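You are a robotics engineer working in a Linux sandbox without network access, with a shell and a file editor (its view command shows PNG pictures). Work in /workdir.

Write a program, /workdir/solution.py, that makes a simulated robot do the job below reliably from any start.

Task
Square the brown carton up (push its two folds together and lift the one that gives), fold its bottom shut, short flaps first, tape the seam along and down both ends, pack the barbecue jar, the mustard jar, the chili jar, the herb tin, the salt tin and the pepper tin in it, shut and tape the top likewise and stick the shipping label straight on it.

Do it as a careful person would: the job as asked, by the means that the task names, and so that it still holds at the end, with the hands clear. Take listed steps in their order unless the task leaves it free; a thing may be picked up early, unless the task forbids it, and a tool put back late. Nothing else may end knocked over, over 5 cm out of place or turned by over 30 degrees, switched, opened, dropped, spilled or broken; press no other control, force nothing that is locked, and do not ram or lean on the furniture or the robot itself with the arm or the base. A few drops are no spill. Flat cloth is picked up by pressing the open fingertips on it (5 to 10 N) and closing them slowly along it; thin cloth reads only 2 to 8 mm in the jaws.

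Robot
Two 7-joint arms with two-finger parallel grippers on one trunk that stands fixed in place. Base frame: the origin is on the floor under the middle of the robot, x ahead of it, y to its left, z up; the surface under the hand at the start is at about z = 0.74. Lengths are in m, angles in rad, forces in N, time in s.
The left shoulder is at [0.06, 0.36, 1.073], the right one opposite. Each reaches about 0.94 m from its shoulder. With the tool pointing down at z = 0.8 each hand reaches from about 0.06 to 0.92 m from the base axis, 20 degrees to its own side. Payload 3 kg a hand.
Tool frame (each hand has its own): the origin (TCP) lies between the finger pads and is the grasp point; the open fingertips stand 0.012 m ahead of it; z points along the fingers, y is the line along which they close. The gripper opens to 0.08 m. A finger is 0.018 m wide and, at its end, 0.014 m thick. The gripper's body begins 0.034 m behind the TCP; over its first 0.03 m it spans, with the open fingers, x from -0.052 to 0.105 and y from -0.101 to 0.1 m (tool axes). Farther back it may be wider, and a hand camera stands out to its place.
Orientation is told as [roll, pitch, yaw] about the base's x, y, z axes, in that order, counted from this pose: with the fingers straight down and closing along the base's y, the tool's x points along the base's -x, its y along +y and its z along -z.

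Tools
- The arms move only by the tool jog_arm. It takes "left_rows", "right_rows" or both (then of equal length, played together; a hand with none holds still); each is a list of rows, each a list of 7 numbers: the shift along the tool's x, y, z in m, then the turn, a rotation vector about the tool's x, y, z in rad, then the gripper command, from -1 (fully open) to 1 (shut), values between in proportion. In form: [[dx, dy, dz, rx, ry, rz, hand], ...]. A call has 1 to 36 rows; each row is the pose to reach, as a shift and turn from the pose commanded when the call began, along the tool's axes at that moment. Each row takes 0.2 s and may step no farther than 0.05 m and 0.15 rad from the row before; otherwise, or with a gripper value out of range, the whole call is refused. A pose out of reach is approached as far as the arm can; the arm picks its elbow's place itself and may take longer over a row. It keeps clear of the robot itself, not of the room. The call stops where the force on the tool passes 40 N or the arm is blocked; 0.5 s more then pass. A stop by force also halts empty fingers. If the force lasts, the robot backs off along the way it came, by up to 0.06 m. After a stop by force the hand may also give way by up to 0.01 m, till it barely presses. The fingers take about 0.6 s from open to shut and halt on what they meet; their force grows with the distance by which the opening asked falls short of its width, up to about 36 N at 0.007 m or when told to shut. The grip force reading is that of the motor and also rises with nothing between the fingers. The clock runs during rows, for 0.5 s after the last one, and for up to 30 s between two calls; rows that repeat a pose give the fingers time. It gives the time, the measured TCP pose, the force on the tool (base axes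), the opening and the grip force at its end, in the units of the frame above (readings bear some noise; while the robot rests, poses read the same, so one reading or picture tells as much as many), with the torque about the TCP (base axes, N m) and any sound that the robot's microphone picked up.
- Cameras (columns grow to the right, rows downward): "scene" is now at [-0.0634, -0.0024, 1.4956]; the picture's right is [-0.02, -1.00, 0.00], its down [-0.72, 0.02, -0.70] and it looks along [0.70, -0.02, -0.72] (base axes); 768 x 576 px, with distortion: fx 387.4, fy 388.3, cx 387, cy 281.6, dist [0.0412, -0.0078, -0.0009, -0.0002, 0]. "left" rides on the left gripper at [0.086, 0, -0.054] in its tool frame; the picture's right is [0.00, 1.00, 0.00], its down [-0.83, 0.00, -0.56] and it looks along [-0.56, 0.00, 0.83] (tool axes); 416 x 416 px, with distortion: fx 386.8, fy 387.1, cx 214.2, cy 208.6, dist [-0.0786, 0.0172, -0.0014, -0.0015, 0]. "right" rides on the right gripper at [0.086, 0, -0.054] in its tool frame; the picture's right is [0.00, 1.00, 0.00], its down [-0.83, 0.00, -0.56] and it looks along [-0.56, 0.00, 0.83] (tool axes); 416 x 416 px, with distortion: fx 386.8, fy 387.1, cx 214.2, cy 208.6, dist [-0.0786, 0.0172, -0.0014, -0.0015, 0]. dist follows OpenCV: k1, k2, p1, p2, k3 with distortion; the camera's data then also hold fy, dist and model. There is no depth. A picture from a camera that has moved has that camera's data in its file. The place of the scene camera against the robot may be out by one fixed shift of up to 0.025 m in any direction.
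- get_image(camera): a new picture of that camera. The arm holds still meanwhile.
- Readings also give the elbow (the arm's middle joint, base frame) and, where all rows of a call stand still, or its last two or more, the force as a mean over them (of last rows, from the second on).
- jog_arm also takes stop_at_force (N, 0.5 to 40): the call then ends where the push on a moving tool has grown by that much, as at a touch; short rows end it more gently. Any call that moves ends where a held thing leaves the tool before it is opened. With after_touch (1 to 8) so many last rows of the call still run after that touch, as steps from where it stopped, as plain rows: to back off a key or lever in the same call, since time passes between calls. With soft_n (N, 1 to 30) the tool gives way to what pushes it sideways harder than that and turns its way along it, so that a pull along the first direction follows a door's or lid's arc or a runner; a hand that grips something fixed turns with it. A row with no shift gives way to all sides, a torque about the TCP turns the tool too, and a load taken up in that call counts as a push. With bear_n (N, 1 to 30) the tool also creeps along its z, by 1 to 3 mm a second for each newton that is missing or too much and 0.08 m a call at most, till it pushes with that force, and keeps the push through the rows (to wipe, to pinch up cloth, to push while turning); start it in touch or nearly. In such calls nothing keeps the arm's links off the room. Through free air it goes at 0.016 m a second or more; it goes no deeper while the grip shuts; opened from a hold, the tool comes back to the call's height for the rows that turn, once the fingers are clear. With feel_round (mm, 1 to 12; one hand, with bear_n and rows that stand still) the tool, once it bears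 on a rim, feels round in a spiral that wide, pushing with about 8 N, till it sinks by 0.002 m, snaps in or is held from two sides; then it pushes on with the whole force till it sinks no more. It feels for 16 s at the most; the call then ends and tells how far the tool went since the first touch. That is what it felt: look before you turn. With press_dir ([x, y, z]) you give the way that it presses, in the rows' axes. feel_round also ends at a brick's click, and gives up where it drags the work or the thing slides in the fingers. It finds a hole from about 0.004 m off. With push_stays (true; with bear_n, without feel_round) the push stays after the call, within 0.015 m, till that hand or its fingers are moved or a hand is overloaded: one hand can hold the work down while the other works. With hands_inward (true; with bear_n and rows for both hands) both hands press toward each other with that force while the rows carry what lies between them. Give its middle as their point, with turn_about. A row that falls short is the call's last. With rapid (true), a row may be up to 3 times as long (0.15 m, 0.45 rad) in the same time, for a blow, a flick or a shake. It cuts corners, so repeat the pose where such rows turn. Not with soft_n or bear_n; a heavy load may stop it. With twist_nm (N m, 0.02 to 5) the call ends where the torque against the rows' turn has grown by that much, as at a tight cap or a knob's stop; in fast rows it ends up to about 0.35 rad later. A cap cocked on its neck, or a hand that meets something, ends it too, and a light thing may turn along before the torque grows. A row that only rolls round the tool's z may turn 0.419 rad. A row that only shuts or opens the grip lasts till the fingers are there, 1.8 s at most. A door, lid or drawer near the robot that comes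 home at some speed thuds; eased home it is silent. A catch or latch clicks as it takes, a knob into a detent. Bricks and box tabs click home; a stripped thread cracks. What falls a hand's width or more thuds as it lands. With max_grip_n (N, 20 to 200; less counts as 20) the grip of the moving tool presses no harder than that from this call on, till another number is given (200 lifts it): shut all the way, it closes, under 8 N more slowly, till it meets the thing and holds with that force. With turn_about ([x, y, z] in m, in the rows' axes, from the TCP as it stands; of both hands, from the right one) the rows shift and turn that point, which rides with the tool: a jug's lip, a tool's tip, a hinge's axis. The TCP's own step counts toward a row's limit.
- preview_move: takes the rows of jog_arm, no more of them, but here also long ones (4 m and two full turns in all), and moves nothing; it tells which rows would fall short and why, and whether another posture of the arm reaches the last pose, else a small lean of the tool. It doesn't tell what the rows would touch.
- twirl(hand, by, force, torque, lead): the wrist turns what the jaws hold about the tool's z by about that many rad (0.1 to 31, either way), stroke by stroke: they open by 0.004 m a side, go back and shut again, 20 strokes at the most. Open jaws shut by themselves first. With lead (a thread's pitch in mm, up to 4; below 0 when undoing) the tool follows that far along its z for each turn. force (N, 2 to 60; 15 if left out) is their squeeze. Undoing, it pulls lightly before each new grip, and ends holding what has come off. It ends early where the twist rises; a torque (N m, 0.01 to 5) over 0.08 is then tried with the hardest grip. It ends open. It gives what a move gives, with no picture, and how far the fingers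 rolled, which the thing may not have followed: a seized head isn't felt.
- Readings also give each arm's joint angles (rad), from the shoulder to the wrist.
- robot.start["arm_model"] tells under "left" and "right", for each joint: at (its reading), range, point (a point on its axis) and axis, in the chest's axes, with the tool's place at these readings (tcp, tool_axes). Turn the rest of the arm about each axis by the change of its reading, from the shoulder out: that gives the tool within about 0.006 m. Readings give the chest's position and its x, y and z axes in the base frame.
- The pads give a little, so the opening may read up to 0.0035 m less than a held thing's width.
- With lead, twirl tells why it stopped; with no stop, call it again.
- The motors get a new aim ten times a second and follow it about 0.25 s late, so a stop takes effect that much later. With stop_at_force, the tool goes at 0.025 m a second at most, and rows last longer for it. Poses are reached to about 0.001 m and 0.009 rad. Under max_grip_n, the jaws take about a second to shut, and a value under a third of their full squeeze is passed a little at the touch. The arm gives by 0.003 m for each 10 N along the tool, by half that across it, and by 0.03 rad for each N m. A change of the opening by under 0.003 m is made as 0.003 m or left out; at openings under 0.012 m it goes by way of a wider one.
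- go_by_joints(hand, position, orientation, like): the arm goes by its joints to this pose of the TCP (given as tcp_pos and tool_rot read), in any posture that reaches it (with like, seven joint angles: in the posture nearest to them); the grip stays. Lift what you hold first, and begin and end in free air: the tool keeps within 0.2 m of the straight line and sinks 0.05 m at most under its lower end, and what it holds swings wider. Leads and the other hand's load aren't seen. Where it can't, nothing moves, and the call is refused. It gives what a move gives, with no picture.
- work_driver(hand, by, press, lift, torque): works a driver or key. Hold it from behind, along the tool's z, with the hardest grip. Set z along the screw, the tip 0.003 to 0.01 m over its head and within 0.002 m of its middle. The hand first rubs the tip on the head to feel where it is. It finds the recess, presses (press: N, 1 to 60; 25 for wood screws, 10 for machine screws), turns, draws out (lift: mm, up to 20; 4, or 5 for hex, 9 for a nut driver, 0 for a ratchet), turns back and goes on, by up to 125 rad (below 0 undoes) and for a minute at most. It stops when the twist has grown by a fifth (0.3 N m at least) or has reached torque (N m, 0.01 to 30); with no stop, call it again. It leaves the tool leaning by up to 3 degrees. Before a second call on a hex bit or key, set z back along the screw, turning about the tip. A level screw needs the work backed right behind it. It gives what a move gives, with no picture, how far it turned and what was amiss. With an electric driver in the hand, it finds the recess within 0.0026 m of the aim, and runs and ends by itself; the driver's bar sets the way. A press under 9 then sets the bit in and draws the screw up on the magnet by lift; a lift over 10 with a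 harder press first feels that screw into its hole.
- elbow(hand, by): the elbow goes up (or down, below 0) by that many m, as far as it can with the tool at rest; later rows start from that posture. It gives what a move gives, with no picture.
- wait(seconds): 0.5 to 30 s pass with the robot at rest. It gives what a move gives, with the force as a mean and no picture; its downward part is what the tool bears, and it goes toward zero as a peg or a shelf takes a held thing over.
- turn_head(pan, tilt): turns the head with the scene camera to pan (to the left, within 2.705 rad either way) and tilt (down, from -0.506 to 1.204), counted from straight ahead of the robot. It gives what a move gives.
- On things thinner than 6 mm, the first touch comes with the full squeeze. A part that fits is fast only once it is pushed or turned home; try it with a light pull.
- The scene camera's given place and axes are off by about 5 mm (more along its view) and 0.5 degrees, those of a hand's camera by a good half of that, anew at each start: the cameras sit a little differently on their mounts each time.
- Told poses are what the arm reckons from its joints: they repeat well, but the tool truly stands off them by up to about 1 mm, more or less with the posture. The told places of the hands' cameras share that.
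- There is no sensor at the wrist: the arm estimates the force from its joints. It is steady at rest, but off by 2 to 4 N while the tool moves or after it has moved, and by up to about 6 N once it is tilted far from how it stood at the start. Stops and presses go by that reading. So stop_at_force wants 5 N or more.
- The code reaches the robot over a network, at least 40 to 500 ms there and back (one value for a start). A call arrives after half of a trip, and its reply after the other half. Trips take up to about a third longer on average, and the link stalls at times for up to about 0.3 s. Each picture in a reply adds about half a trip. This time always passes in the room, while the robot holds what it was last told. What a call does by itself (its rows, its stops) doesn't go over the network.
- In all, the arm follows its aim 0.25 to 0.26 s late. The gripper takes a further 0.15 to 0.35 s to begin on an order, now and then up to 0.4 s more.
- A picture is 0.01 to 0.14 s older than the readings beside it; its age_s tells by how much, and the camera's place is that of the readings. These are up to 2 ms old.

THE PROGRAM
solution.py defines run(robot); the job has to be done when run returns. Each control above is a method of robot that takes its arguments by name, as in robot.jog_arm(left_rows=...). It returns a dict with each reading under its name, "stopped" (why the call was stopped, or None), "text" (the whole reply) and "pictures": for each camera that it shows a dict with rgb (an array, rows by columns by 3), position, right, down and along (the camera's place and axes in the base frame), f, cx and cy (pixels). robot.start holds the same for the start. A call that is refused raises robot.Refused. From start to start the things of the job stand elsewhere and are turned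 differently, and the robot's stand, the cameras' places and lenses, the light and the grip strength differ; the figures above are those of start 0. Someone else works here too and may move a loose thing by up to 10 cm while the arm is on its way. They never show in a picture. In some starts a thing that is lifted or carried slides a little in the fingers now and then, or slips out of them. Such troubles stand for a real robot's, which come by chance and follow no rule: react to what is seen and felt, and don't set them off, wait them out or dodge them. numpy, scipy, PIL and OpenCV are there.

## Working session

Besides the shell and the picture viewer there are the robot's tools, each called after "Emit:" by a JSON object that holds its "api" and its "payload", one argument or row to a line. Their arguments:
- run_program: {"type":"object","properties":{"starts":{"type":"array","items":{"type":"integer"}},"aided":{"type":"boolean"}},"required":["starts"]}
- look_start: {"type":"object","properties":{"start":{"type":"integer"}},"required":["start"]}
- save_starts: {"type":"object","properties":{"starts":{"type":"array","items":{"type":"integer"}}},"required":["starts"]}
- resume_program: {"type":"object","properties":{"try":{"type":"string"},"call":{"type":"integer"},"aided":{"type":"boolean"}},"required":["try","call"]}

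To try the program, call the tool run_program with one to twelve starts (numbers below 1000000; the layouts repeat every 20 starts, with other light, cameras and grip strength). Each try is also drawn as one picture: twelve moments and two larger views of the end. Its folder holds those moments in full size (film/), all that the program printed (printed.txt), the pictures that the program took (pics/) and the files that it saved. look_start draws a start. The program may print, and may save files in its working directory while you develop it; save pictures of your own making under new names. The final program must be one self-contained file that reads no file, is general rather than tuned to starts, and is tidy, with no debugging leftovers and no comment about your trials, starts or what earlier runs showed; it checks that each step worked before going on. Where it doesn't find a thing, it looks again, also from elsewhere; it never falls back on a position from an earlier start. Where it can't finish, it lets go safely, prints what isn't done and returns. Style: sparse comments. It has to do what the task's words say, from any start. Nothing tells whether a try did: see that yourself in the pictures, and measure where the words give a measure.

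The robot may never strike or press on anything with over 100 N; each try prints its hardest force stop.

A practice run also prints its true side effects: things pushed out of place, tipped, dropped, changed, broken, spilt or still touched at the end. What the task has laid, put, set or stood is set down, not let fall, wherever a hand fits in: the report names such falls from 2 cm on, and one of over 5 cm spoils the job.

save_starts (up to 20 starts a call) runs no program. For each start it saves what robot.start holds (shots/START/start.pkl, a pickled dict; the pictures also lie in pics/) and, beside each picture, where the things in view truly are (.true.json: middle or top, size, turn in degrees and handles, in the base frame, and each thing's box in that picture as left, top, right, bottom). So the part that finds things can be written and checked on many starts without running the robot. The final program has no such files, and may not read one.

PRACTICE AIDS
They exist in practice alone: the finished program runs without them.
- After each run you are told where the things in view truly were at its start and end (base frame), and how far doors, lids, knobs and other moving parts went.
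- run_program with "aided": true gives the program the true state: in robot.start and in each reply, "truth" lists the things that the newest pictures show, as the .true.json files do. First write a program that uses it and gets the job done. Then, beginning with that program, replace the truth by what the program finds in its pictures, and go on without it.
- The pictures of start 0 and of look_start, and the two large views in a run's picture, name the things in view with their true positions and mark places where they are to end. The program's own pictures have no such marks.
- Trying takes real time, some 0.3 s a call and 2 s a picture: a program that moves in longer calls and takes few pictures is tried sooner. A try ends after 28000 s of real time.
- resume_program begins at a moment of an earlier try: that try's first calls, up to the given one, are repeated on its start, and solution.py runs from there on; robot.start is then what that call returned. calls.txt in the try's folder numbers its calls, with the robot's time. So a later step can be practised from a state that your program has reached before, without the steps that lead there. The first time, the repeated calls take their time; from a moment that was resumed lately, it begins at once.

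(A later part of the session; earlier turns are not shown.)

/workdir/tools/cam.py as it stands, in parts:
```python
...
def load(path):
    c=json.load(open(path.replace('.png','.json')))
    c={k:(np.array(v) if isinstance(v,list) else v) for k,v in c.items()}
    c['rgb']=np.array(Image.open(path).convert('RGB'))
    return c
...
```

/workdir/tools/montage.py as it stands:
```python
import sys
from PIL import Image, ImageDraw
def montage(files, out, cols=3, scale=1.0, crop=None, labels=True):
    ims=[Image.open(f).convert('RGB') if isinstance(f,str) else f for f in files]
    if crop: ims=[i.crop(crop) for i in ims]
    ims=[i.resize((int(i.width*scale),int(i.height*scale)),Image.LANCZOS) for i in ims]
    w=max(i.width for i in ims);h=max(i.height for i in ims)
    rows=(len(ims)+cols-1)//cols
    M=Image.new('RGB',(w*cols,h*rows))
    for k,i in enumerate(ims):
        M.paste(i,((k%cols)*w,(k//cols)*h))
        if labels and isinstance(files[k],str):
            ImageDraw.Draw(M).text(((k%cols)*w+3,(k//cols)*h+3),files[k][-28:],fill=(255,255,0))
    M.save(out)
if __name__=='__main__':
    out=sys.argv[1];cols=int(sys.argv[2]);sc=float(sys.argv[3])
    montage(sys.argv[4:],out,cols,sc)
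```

```bash
cd /workdir && ls && cat dev/lib.py && cat dev/sq.py && cat dev/e5.py && cat mk.sh && ls runs
```

```text
__pycache__
dev
mk.sh
pics
runs
shots
solution.py
start0
tools
v
import math
import numpy as np
import cv2
from scipy.spatial.transform import Rotation as Rot

R0 = np.diag([-1.0, 1.0, -1.0])
X, Y, Z = np.eye(3)
OPEN, SHUT = 0.08, 0.0


def vec(*a):
    return np.array(a, float)


def unit(v):
    v = np.asarray(v, float)
    return v / np.linalg.norm(v)


def turn(axis, angle):
    return Rot.from_rotvec(unit(axis) * angle).as_matrix()


def rotvec(R):
    return Rot.from_matrix(R).as_rotvec()


def from_rpy(rpy):
    return Rot.from_euler("xyz", rpy).as_matrix() @ R0


def to_rpy(R):
    return Rot.from_matrix(R @ R0).as_euler("xyz")


def axes(z, x=None, y=None):
    z = unit(z)
    if x is not None:
        x = unit(np.asarray(x, float) - np.dot(x, z) * z)
        y = np.cross(z, x)
    else:
        y = unit(np.asarray(y, float) - np.dot(y, z) * z)
        x = np.cross(y, z)
    return np.column_stack([x, y, z])


def down(yaw=0.0):
    return turn(Z, yaw) @ R0


class Bot:
    def __init__(self, robot):
        self.r = robot
        self.last = robot.start
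        self.p, self.R, self.w = {}, {}, {}
        for h in ("left", "right"):
            self.sync(h)
            self.w[h] = self.last[h + "_grip_width"]
        self.truth = {}
        self.note(robot.start)

    def note(self, rep):
        if "left_tcp_pos" in rep:
            self.last = rep
        for t in rep.get("truth") or []:
            self.truth[t["name"]] = t
        return rep

    def pos(self, h):
        return np.array(self.last[h + "_tcp_pos"], float)

    def rot(self, h):
        return from_rpy(self.last[h + "_tool_rot"])

    def force(self, h):
        return np.array(self.last[h + "_contact_force"], float)

    def width(self, h):
        return self.last[h + "_grip_width"]

    def sync(self, h):
        self.p[h], self.R[h] = self.pos(h), self.rot(h)

    def picture(self, cam):
        return self.note(self.r.get_image(camera=cam))["pictures"][cam]

    def play(self, paths, **kw):
        """paths: hand -> list of (p, R, width), one a row."""
        n = max(len(v) for v in paths.values())
        paths = {h: list(v) + [v[-1]] * (n - len(v)) for h, v in paths.items()}
        for i in range(0, n, 36):
            rows = {}
            for h, path in paths.items():
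                p0, Rc = self.p[h], self.R[h]
                rows[h + "_rows"] = [
                    [*map(float, Rc.T @ (p - p0)), *map(float, rotvec(Rc.T @ R)), float(np.clip(1 - w / 0.04, -1, 1))]
                    for p, R, w in path[i:i + 36]]
            rep = self.note(self.r.jog_arm(**rows, **kw))
            for h, path in paths.items():
                self.p[h], self.R[h], self.w[h] = path[i:i + 36][-1]
            if rep["stopped"] or "out of reach" in rep["text"]:
                rep["stopped"] = rep["stopped"] or "out of reach"
                for h in paths:
                    self.sync(h)
                break
        return rep

    def line(self, h, way, step=0.04, ang=0.13):
        p0, Rs, w0 = self.p[h], self.R[h], self.w[h]
        out = []
        for wp in way:
            p, R, w = (list(wp) + [None, None])[:3]
            p = p0 if p is None else np.asarray(p, float)
            R = Rs if R is None else R
            w = w0 if w is None else w
            rv = rotvec(Rs.T @ R)
            n = max(1, math.ceil(np.linalg.norm(p - p0) / step), math.ceil(np.linalg.norm(rv) / ang))
            for k in range(1, n + 1):
                out.append((p0 + (p - p0) * k / n, Rs @ Rot.from_rotvec(rv * k / n).as_matrix(), w))
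            p0, Rs, w0 = p, R, w
        return out

    def move(self, h, p=None, R=None, w=None, step=0.04, ang=0.13, **kw):
        return self.play({h: self.line(h, [(p, R, w)], step, ang)}, **kw)

    def path(self, h, way, step=0.04, ang=0.13, **kw):
        return self.play({h: self.line(h, way, step, ang)}, **kw)

    def both(self, left, right, step=0.04, ang=0.13, **kw):
        return self.play({"left": self.line("left", left, step, ang), "right": self.line("right", right, step, ang)}, **kw)

    def grip(self, h, w, n=2, **kw):
        return self.play({h: [(self.p[h], self.R[h], w)] * n}, **kw)

    def joints(self, h, p, R, like=None):
        kw = {"like": list(map(float, like))} if like is not None else {}
        rep = self.note(self.r.go_by_joints(hand=h, position=list(map(float, p)), orientation=list(map(float, to_rpy(R))), **kw))
        self.sync(h)
        return rep

    def show(self, tag, hands=("left", "right")):
        np.set_printoptions(precision=4, suppress=True, linewidth=200)
        print("==", tag, "t=%.1f" % self.last["clock"], "stopped:", self.last["stopped"])
        for h in hands:
            print("  ", h[0], np.round(self.pos(h), 3), "e", np.round((self.pos(h) - self.p[h]) * 1000).astype(int), "r%.2f" % np.linalg.norm(rotvec(self.rot(h) @ self.R[h].T)),
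                  "F", self.force(h), "T", self.last[h + "_torque"], "w", self.width(h), "gf", self.last[h + "_finger_force"], "q", np.round(self.last[h + "_joint angles"], 1))
        for l in self.last["text"].splitlines():
            if not l.startswith(("left_", "right_", "clock", "chest", "head")) and "joints allow" not in l:
                print("   >", l)


    def state(self, tag, cam="scene", also=()):
        rep = self.note(self.r.get_image(camera=cam))
        out = []
        for t in rep.get("truth") or []:
            n = t["name"].replace("brown carton ", "")
            if "now" in t:
                out.append("%s=%g" % ("".join(w[0] for w in n.split()) if "flap" in n else n.replace(" wall", "W"), t["now"]))
            elif n in also or not ("jar" in n or "tin" in n or "label" in n or "leaflet" in n or "gun" in n):
                out.append("%s %s y%s t%s" % (n, t.get("centre", t.get("top")), t.get("yaw"), t.get("tilt")))
        print("##", tag, "n=%s" % getattr(self.r, "_n", "?"), "t=%.1f" % self.last["clock"], "; ".join(sorted(out)))


CAM_AT = vec(0.086, 0, -0.054)
CAM_ALONG = unit([-0.563, 0, 0.8265])


def look_pose(target, along, dist, right):
    """Tool pose that has the hand camera look at target along `along`, picture's right = right."""
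    along = unit(along)
    y = unit(np.asarray(right, float) - np.dot(right, along) * along)
    Rc = np.column_stack([np.cross(y, along), y, along])
    Rt = np.column_stack([np.cross(Y, CAM_ALONG), Y, CAM_ALONG])
    R = Rc @ Rt.T
    return np.asarray(target, float) - along * dist - R @ CAM_AT, R



def quiet():
    for _ in range(1600):
        print()

TABLE = 0.74
def tipped(u, lean, side):
    """side -1: left fold. lean > 0: hand leans outward. Returns R and the TCP's offset from the inner tip edge."""
    z = -Z * np.cos(lean) - side * u * np.sin(lean)
    R = axes(z, x=side * u)
    return R, -R[:, 2] * 0.011 + R[:, 0] * 0.009


def square_poses(L, u, deg, press=0.0):
    th = np.radians(deg)
    wall, out = u * np.cos(th) + Z * np.sin(th), u * np.sin(th) - Z * np.cos(th)
    give = np.interp(deg, [2, 6, 12, 25, 40, 80], [0.015, 0.015, 0.008, 0.004, 0.002, 0.0])
    lean = np.radians(np.interp(deg, [42, 72], [0, 27]))
    R, o = tipped(u, lean, -1)
    A = L + u * np.interp(deg, [2, 70], [0, 0.11]) + Z * 0.0037
    left = A + Z * (0.02 * np.sin(lean) - 0.0017) + o
    reach = max((left + R @ vec(*q) - A) @ out + 0.0037 for q in ((-0.009, 0, 0.011), (-0.052, 0, -0.045)))
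    left = left + u * (give + (-reach / np.sin(th) if deg > 50 else -0.0037 * np.sin(th)))
    lam = np.radians(np.interp(deg, [20, 95], [8.6, 49]))
    R2, o2 = tipped(u, -lam, 1)
    n, up = u * np.cos(lam) + Z * np.sin(lam), -u * np.sin(lam) + Z * np.cos(lam)
    off = 0.0037 * max(np.sin(lam), np.sin(th - lam)) + 0.007 * max(0, np.sin(th - lam - np.pi / 2))
    right = A + u * (0.24 - give) + wall * (0.17 - press) + n * off - up * 0.006 + o2
    return (left, R, 0.05), (right, R2, 0.05)


def open_up(b, L, u):
    l, r = square_poses(L, u, 2)
    pl, pr = l[0] - u * 0.023, r[0] + u * 0.023
    b.both([(pl + Z * 0.1, l[1], 0.05), (pl + Z * 0.02,)], [(pr + Z * 0.1, r[1], 0.05), (pr + Z * 0.02,)])
    b.both([(pl,)], [(pr,)], step=0.01)
    b.both([l], [r], step=0.003); b.show("squeeze")
    P = [square_poses(L, u, d) for d in list(np.arange(3.5, 14, 1.5)) + list(np.arange(16, 106.1, 3))]
    b.play({"left": [p[0] for p in P], "right": [p[1] for p in P]}); b.show("106"); b.state("106")
    b.path("right", [square_poses(L, u, 107, 0.005)[1]], step=0.002); b.show("press"); b.state("press")
    b.path("left", [(b.p["left"] - u * 0.04 + Z * 0.01,), (b.p["left"] - u * 0.1 + Z * 0.1,), (b.p["left"] - u * 0.25 + Z * 0.22, down(-0.8))]); b.show("left off"); b.state("left off")

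def run(robot):
    b = Bot(robot)
    u = -Y; L = vec(0.585, 0.155, 0.74)
    def go(a, c, press):
        return b.play({"right": [square_poses(L, u, d, press)[1] for d in np.linspace(a, c, int(abs(c - a) / 3) + 2)[1:]]})
    go(135, 105, 0.001); b.state("105")
    for lo in (90, 75, 60, 45):
        go(lo + 15, lo, 0.0); b.show("back", ["right"]); b.state("back %d" % lo)
    b.move("right", b.p["right"] + u * 0.03 + Z * 0.06, step=0.01); b.state("free")
    b.note(robot.wait(seconds=20)); b.state("waited")
    quiet()
#!/bin/sh
cd /workdir/dev; cat lib.py "$@" > ../solution.py; python3 -m py_compile ../solution.py
002_start1
003_start0
004_start3
005_start4
006_start4
007_start4
008_start4
009_start4
010_start4
011_start4
012_start4
013_start4
```

View /workdir/start0/pics/000_scene.png

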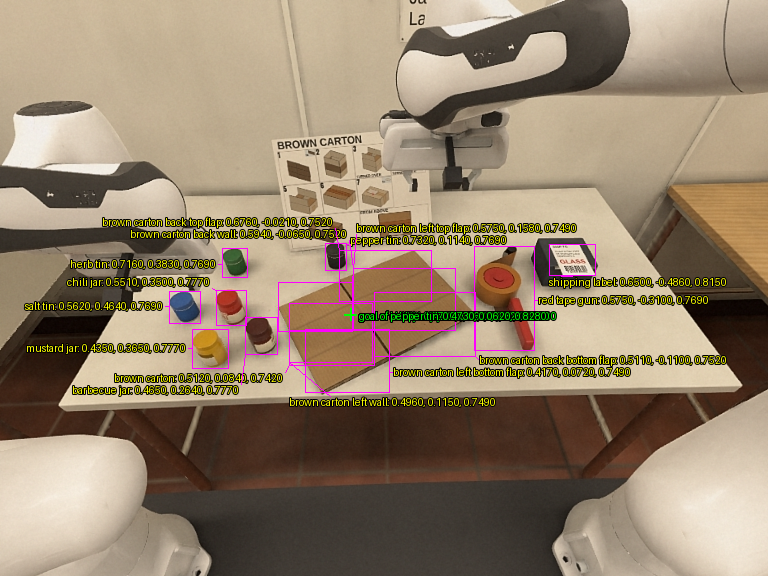

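```bash
cd /workdir && ls runs/002_start1/pics runs/003_start0/pics runs/004_start3/pics v | head -120; cat tools/pics.py tools/cam.py; python3 -c "
import json
d=json.load(open('shots/0/pics/000_scene.true.json'))
for t in (d if isinstance(d,list) else d.get('things',d)): print(t)
" | cut -c1-420
```

```text
runs/002_start1/pics:
000_left.json
000_left.png
000_right.json
000_right.png
000_scene.json
000_scene.png

runs/003_start0/pics:
000_left.json
000_left.png
000_right.json
000_right.png
000_scene.json
000_scene.png
002_scene.json
002_scene.png
004_scene.json
004_scene.png
007_right.json
007_right.png
010_right.json
010_right.png
012_right.json
012_right.png
015_right.json
015_right.png
017_right.json
017_right.png
020_right.json
020_right.png
022_right.json
022_right.png
024_right.json
024_right.png

runs/004_start3/pics:
000_left.json
000_left.png
000_right.json
000_right.png
000_scene.json
000_scene.png
004_left.json
004_left.png
006_left.json
006_left.png
009_left.json
009_left.png
011_left.json
011_left.png
014_left.json
014_left.png
019_right.json
019_right.png
022_right.json
022_right.png
024_right.json
024_right.png
026_right.json
026_right.png
028_right.json
028_right.png
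031_right.json
031_right.png
033_right.json
033_right.png

v:
a.png
all.png
b.png
import sys,glob,os
sys.path.insert(0,'/workdir/tools')
from montage import montage
from PIL import Image, ImageDraw
import argparse
ap=argparse.ArgumentParser(); ap.add_argument('-r',default=None); ap.add_argument('-c',type=int,default=4); ap.add_argument('-s',type=float,default=1.0)
ap.add_argument('-n',default=None); ap.add_argument('-o',default='/workdir/v/a.png'); ap.add_argument('--crop',default='180,100,600,440'); ap.add_argument('--cam',default='')
a=ap.parse_args()
d=sorted(glob.glob('/workdir/runs/*'))[-1] if a.r is None else glob.glob('/workdir/runs/%s*'%a.r)[0]
fs=[f for f in sorted(glob.glob(d+'/pics/*.png'),key=lambda f:int(os.path.basename(f).split('_')[0])) if not os.path.basename(f).startswith('000') and a.cam in os.path.basename(f)]
if a.n: fs=eval('fs[%s]'%a.n) if ':' in a.n else [fs[int(k)] for k in a.n.split(',')]
ims=[]
for f in fs:
    im=Image.open(f).convert('RGB')
    im=im.crop(tuple(map(int,a.crop.split(',')))) if 'scene' in f else im.rotate(180)
    ImageDraw.Draw(im).text((2,2),os.path.basename(f)[:-4],fill=(255,0,0)); ims.append(im)
montage(ims,a.o,min(a.c,len(ims)),a.s); print(len(ims),'pics')
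import json, numpy as np, cv2
from PIL import Image
def load(path):
    c=json.load(open(path.replace('.png','.json')))
    c={k:(np.array(v) if isinstance(v,list) else v) for k,v in c.items()}
    c['rgb']=np.array(Image.open(path).convert('RGB'))
    return c
def K(c): return np.array([[c['f'],0,c['cx']],[0,c.get('fy',c['f']),c['cy']],[0,0,1]])
def proj(c,P):
    P=np.atleast_2d(P)-c['position']; Q=np.c_[P@c['right'],P@c['down'],P@c['along']]
    return cv2.projectPoints(Q.reshape(-1,1,3),np.zeros(3),np.zeros(3),K(c),np.array(c['dist'],float))[0].reshape(-1,2)
def ray(c,uv):
    n=cv2.undistortPoints(np.array(uv,float).reshape(-1,1,2),K(c),np.array(c['dist'],float)).reshape(-1,2)
    return n[:,:1]*c['right']+n[:,1:]*c['down']+c['along']
def onplane(c,uv,z,n=(0,0,1)):
    n=np.array(n,float); d=ray(c,uv); t=(z-c['position']@n)/(d@n); return c['position']+d*t[:,None]
def rectify(c,o,ex,ey,xr,yr,res=0.0005,grid=0.01):
    """plane view: ex to the right, ey up"""
    o,ex,ey=map(lambda a:np.array(a,float),(o,ex,ey))
    xs=np.arange(xr[0],xr[1],res); ys=np.arange(yr[1],yr[0],-res)
    gx,gy=np.meshgrid(xs,ys); P=o+gx.reshape(-1,1)*ex+gy.reshape(-1,1)*ey
    uv=proj(c,P).reshape(len(ys),len(xs),2).astype(np.float32)
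    im=cv2.remap(c['rgb'],uv[...,0],uv[...,1],cv2.INTER_CUBIC)
    if grid:
        ov=im.copy()
        for k in range(int(np.ceil(xr[0]/grid)),int(xr[1]/grid)+1):
            u=int(round((k*grid-xr[0])/res)); cv2.line(ov,(u,0),(u,len(ys)),(255,0,0) if k==0 else (0,255,255) if k%5==0 else (0,120,255),1)
        for k in range(int(np.ceil(yr[0]/grid)),int(yr[1]/grid)+1):
            u=int(round((yr[1]-k*grid)/res)); cv2.line(ov,(0,u),(len(xs),u),(255,0,0) if k==0 else (0,255,255) if k%5==0 else (0,120,255),1)
        im=cv2.addWeighted(im,0.7,ov,0.3,0)
    return Image.fromarray(im)
{'name': 'brown carton', 'centre': [0.512, 0.084, 0.742], 'size': [0.24, 0.101, 0.004], 'yaw': -61.0, 'tilt': 0, 'foot_top_z': [0.74, 0.743], 'box': [289, 330, 374, 365]}
{'name': 'barbecue jar', 'centre': [0.465, 0.264, 0.777], 'size': [0.052, 0.052, 0.074], 'yaw': 22.0, 'tilt': 0, 'foot_top_z': [0.74, 0.814], 'box': [245, 317, 277, 354]}
{'name': 'brown carton inside', 'top': [0.473, 0.062, 0.828], 'size': [0.228, 0.158], 'yaw': -61.0}
{'name': 'mustard jar', 'centre': [0.435, 0.365, 0.777], 'size': [0.052, 0.052, 0.074], 'yaw': 168.0, 'tilt': 0, 'foot_top_z': [0.74, 0.814], 'box': [192, 329, 228, 368]}
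{'name': 'chili jar', 'centre': [0.551, 0.35, 0.777], 'size': [0.052, 0.052, 0.074], 'yaw': -133.0, 'tilt': 0, 'foot_top_z': [0.74, 0.814], 'box': [216, 290, 246, 325]}
{'name': 'herb tin', 'centre': [0.716, 0.383, 0.769], 'size': [0.05, 0.05, 0.058], 'yaw': 56.0, 'tilt': 0, 'foot_top_z': [0.74, 0.798], 'box': [222, 248, 247, 277]}
{'name': 'salt tin', 'centre': [0.562, 0.464, 0.769], 'size': [0.05, 0.05, 0.058], 'yaw': 70.0, 'tilt': 0, 'foot_top_z': [0.74, 0.798], 'box': [169, 291, 200, 323]}
{'name': 'pepper tin', 'centre': [0.732, 0.114, 0.769], 'size': [0.05, 0.05, 0.058], 'yaw': 121.0, 'tilt': 0, 'foot_top_z': [0.74, 0.798], 'box': [325, 243, 346, 270]}
{'name': 'shipping label', 'centre': [0.65, -0.486, 0.815], 'size': [0.076, 0.114, 0.0], 'yaw': -91.0, 'tilt': 0, 'foot_top_z': [0.814, 0.816], 'box': [549, 244, 595, 275]}
{'name': 'brown carton back bottom flap', 'centre': [0.511, -0.11, 0.752], 'handles': [[0.499, -0.161, 0.752]], 'moves': 'turns', 'axis': [0.48, -0.88, 0.0], 'pivot': [0.549, -0.09, 0.752], 'now': 0.0, 'shut_open': [90.0, 0.0], 'box': [374, 292, 475, 356]}
{'name': 'brown carton left wall', 'centre': [0.496, 0.115, 0.749], 'moves': 'turns', 'axis': [-0.88, -0.48, 0.0], 'pivot': [0.536, 0.04, 0.75], 'now': 2.0, 'shut_open': [90.0, 0.0], 'box': [289, 303, 372, 362]}
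{'name': 'brown carton back wall', 'centre': [0.594, -0.065, 0.752], 'moves': 'turns', 'axis': [-0.88, -0.48, 0.0], 'pivot': [0.651, -0.171, 0.75], 'now': 178.0, 'shut_open': [90.0, 0.0], 'box': [353, 268, 455, 330]}
{'name': 'brown carton left top flap', 'centre': [0.575, 0.158, 0.749], 'handles': [[0.605, 0.174, 0.749]], 'moves': 'turns', 'axis': [-0.48, 0.88, -0.03], 'pivot': [0.537, 0.137, 0.749], 'now': 0.0, 'shut_open': [90.0, 0.0], 'box': [278, 282, 352, 331]}
{'name': 'brown carton left bottom flap', 'centre': [0.417, 0.072, 0.749], 'handles': [[0.399, 0.031, 0.75]], 'moves': 'turns', 'axis': [0.48, -0.88, 0.03], 'pivot': [0.455, 0.092, 0.749], 'now': 0.0, 'shut_open': [90.0, 0.0], 'box': [305, 329, 389, 392]}
{'name': 'red tape gun', 'centre': [0.575, -0.31, 0.769], 'size': [0.307, 0.125, 0.058], 'yaw': 0.0, 'tilt': 0, 'foot_top_z': [0.74, 0.798], 'handles': [[0.481, -0.328, 0.769]], 'box': [474, 246, 534, 350]}
{'name': 'brown carton back top flap', 'centre': [0.676, -0.021, 0.752], 'handles': [[0.707, -0.004, 0.752]], 'moves': 'turns', 'axis': [-0.48, 0.88, 0.0], 'pivot': [0.638, -0.041, 0.752], 'now': 0.0, 'shut_open': [90.0, 0.0], 'box': [339, 250, 431, 301]}
```

```bash
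cd /workdir && python3 tools/pics.py -r 003 -c 4 -s 1.0 --cam right -o v/a.png && python3 tools/pics.py -r 004 -c 4 -s 1.0 --cam right -o v/b.png
```

```text
8 pics
7 pics
```

View /workdir/v/a.png

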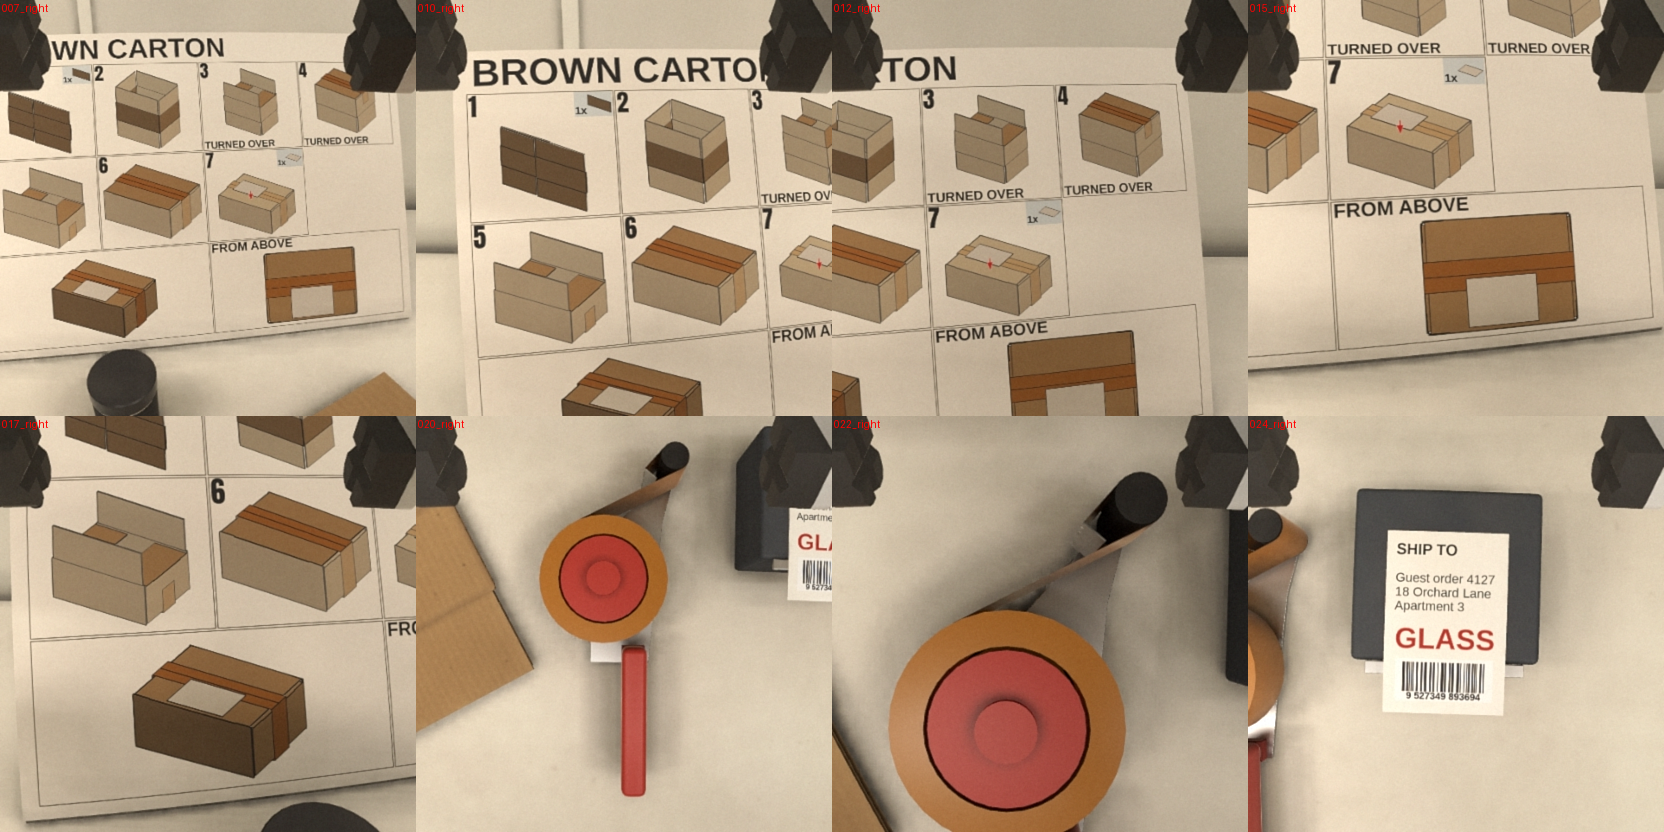

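View /workdir/v/b.png

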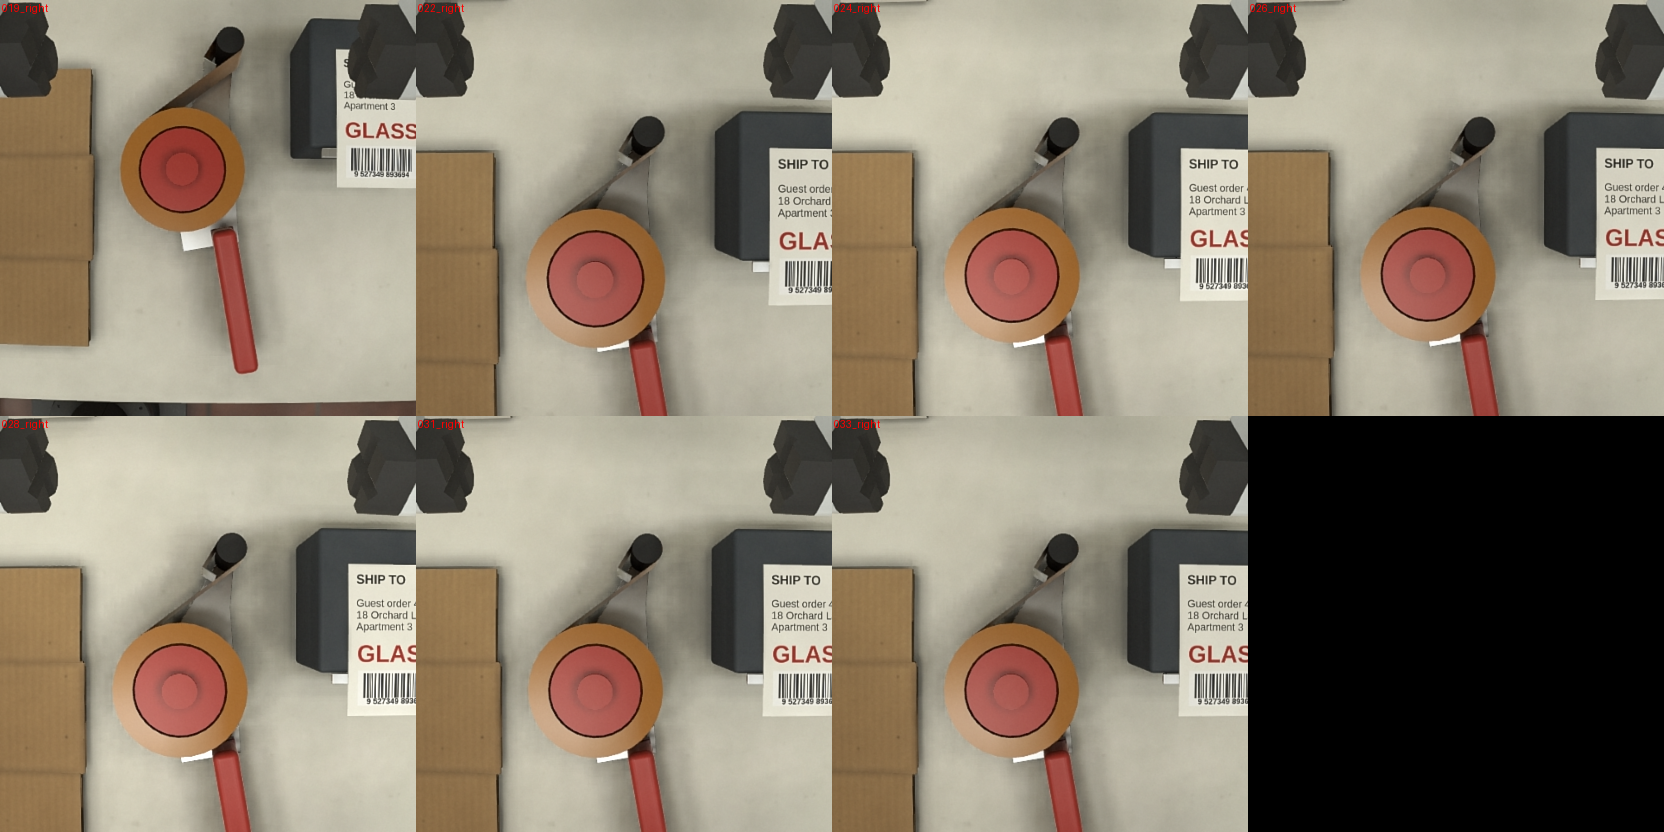

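```bash
cd /workdir && python3 -c "
import pickle
d=pickle.load(open('shots/4/start.pkl','rb'))
print(d.keys())
import json
m=d['arm_model']
for h in m:
    print(h, type(m[h]))
    if isinstance(m[h],dict):
        for k,v in m[h].items():
            if isinstance(v,list) and isinstance(v[0],dict):
                for j in v: print('  ',j)
            else: print(k,v)
    else: print(m[h])
print(d['text'][:1500])
"; python3 - <<'E'
import json,glob
for s in range(20):
    d=json.load(open('/workdir/shots/%d/pics/000_scene.true.json'%s))
    d={t['name']:t for t in (d if isinstance(d,list) else d['things'])}
    g=d.get('red tape gun',{}); l=d.get('shipping label',{}); c=d.get('brown carton inside',{})
    print(s,'gun',g.get('centre'),g.get('yaw'),g.get('handles'),'lab',l.get('centre'),l.get('yaw'),'cart',c.get('top'),c.get('yaw'))
E
```

```text
dict_keys(['stopped', 'text', 'clock', 'left_tcp_pos', 'left_tool_rot', 'left_contact_force', 'left_torque', 'left_grip_width', 'left_finger_force', 'left_joint angles', 'left_elbow', 'right_tcp_pos', 'right_tool_rot', 'right_contact_force', 'right_torque', 'right_grip_width', 'right_finger_force', 'right_joint angles', 'right_elbow', 'chest position', 'chest axes', 'head pan, tilt', 'pictures', 'arm_model'])
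left <class 'dict'>
at [0.11816, -0.28327, 0.10751, 2.34904, 0.03421, 1.07512, 0.20525]
range [[-2.86234, 2.86234], [-1.72788, 1.72788], [-2.86234, 2.86234], [0.10472, 3.03687], [-2.86234, 2.86234], [-0.57596, 3.12414], [-3.64774, 2.07694]]
point [[0.06, 0.36, 0.0], [0.06, 0.36, 0.0], [-0.0277, 0.3704, 0.3034], [0.0495, 0.3523, 0.3263], [0.4179, 0.2728, 0.216], [0.4179, 0.2728, 0.216], [0.504, 0.2549, 0.1089]]
axis [[0.0, 0.0, -1.0], [0.1179, 0.993, 0.0], [0.2775, -0.033, -0.9602], [0.2195, 0.9752, 0.03], [-0.8609, 0.1792, 0.4762], [0.2037, 0.979, 0.0], [0.0006, -0.0001, 1.0]]
slides [False, False, False, False, False, False, False]
tcp [0.504, 0.2549, 0.0089]
tool_axes [[-1.0, 0.0, 0.0006], [0.0, 1.0, 0.0001], [-0.0006, 0.0001, -1.0]]
right <class 'dict'>
at [0.33458, 0.07278, 0.0829, 1.97589, -0.00716, 1.09275, 0.41923]
range [[-2.86234, 2.86234], [-1.72788, 1.72788], [-2.86234, 2.86234], [0.10472, 3.03687], [-2.86234, 2.86234], [-0.57596, 3.12414], [-3.64774, 2.07694]]
point [[0.06, -0.36, 0.0], [0.06, -0.36, 0.0], [0.0817, -0.3524, 0.3152], [0.1569, -0.3191, 0.3092], [0.5031, -0.1649, 0.2059], [0.5031, -0.1649, 0.2059], [0.5835, -0.129, 0.099]]
axis [[0.0, 0.0, 1.0], [-0.3283, 0.9446, 0.0], [0.0687, 0.0239, 0.9974], [-0.4052, 0.9142, 0.006], [0.8108, 0.3624, -0.4597], [-0.4083, 0.9129, -0.0004], [0.0006, -0.0002, -1.0]]
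slides [False, False, False, False, False, False, False]
tcp [0.5836, -0.1291, -0.001]
tool_axes [[-1.0, -0.0014, -0.0006], [-0.0014, 1.0, -0.0002], [0.0006, -0.0002, -1.0]]
clock: 0.0
left_tcp_pos: [0.504, 0.2546, 1.0819]
left_tool_rot: [0.0, 0.0, 0.0]
left_contact_force: [0.0, 0.0, 0.0]
left_torque: [0.0, 0.0, 0.0]
left_grip_width: 0.0801
left_finger_force: 0.1
left_joint angles: [0.119, -0.283, 0.108, 2.349, 0.035, 1.075, 0.206]
left_elbow: [0.0498, 0.3521, 1.399]
right_tcp_pos: [0.5834, -0.1294, 1.072]
right_tool_rot: [0.0, 0.0, 0.001]
right_contact_force: [0.0, 0.0, 0.0]
right_torque: [0.0, 0.0, 0.0]
right_grip_width: 0.0801
right_finger_force: 0.1
right_joint angles: [0.335, 0.073, 0.084, 1.976, -0.007, 1.093, 0.419]
right_elbow: [0.1571, -0.319, 1.3819]
chest position: [-0.0, -0.0001, 1.073]
chest axes: [[1.0, -0.0002, 0.0], [0.0002, 1.0, 0.0], [0.0, 0.0, 1.0]]
head pan, tilt: [-0.045, 0.824]
0 gun [0.575, -0.31, 0.769] 0.0 [[0.481, -0.328, 0.769]] lab [0.65, -0.486, 0.815] -91.0 cart [0.473, 0.062, 0.828] -61.0
1 gun None None None lab [0.626, -0.569, 0.815] -99.0 cart [0.525, 0.034, 0.828] -84.0
2 gun None None None lab [0.61, -0.41, 0.815] -90.0 cart [0.49, 0.135, 0.828] -90.0
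3 gun None None None lab [0.66, -0.41, 0.815] -90.0 cart [0.54, 0.135, 0.828] -90.0
4 gun [0.584, -0.361, 0.769] 10.0 [[0.495, -0.394, 0.769]] lab [0.66, -0.51, 0.815] -90.0 cart [0.54, 0.035, 0.828] -90.0
5 gun None None None lab [0.56, -0.56, 0.815] -90.0 cart [0.44, -0.015, 0.828] -90.0
6 gun None None None lab [0.583, -0.546, 0.815] -60.0 cart [0.633, 0.006, 0.828] -98.0
7 gun None None None lab [0.71, -0.51, 0.815] -90.0 cart [0.59, 0.035, 0.828] -90.0
8 gun [0.548, -0.378, 0.769] 12.0 [[0.46, -0.415, 0.769]] lab [0.498, -0.589, 0.815] -74.0 cart [0.412, -0.031, 0.828] -79.0
9 gun None None None lab [0.446, -0.664, 0.815] -80.0 cart [0.416, -0.066, 0.828] -102.0
10 gun None None None lab [0.66, -0.46, 0.815] -90.0 cart [0.54, 0.085, 0.828] -90.0
11 gun None None None lab [0.437, -0.573, 0.815] -99.0 cart [0.375, -0.048, 0.828] -75.0
12 gun [0.589, -0.385, 0.769] 1.0 [[0.496, -0.403, 0.769]] lab [0.642, -0.609, 0.815] -66.0 cart [0.434, -0.035, 0.828] -83.0
13 gun [0.534, -0.361, 0.769] 10.0 [[0.445, -0.394, 0.769]] lab [0.61, -0.51, 0.815] -90.0 cart [0.49, 0.035, 0.828] -90.0
14 gun [0.584, -0.411, 0.769] 10.0 [[0.495, -0.444, 0.769]] lab [0.66, -0.56, 0.815] -90.0 cart [0.54, -0.015, 0.828] -90.0
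15 gun None None None lab [0.54, -0.457, 0.815] -98.0 cart [0.406, 0.108, 0.828] -84.0
16 gun None None None lab [0.66, -0.56, 0.815] -90.0 cart [0.54, -0.015, 0.828] -90.0
17 gun None None None lab [0.524, -0.514, 0.815] -52.0 cart [0.429, 0.08, 0.828] -98.0
18 gun None None None lab [0.56, -0.41, 0.815] -90.0 cart [0.44, 0.135, 0.828] -90.0
19 gun [0.602, -0.307, 0.769] -1.0 [[0.508, -0.323, 0.769]] lab [0.64, -0.495, 0.815] -91.0 cart [0.432, 0.038, 0.828] -73.0
```

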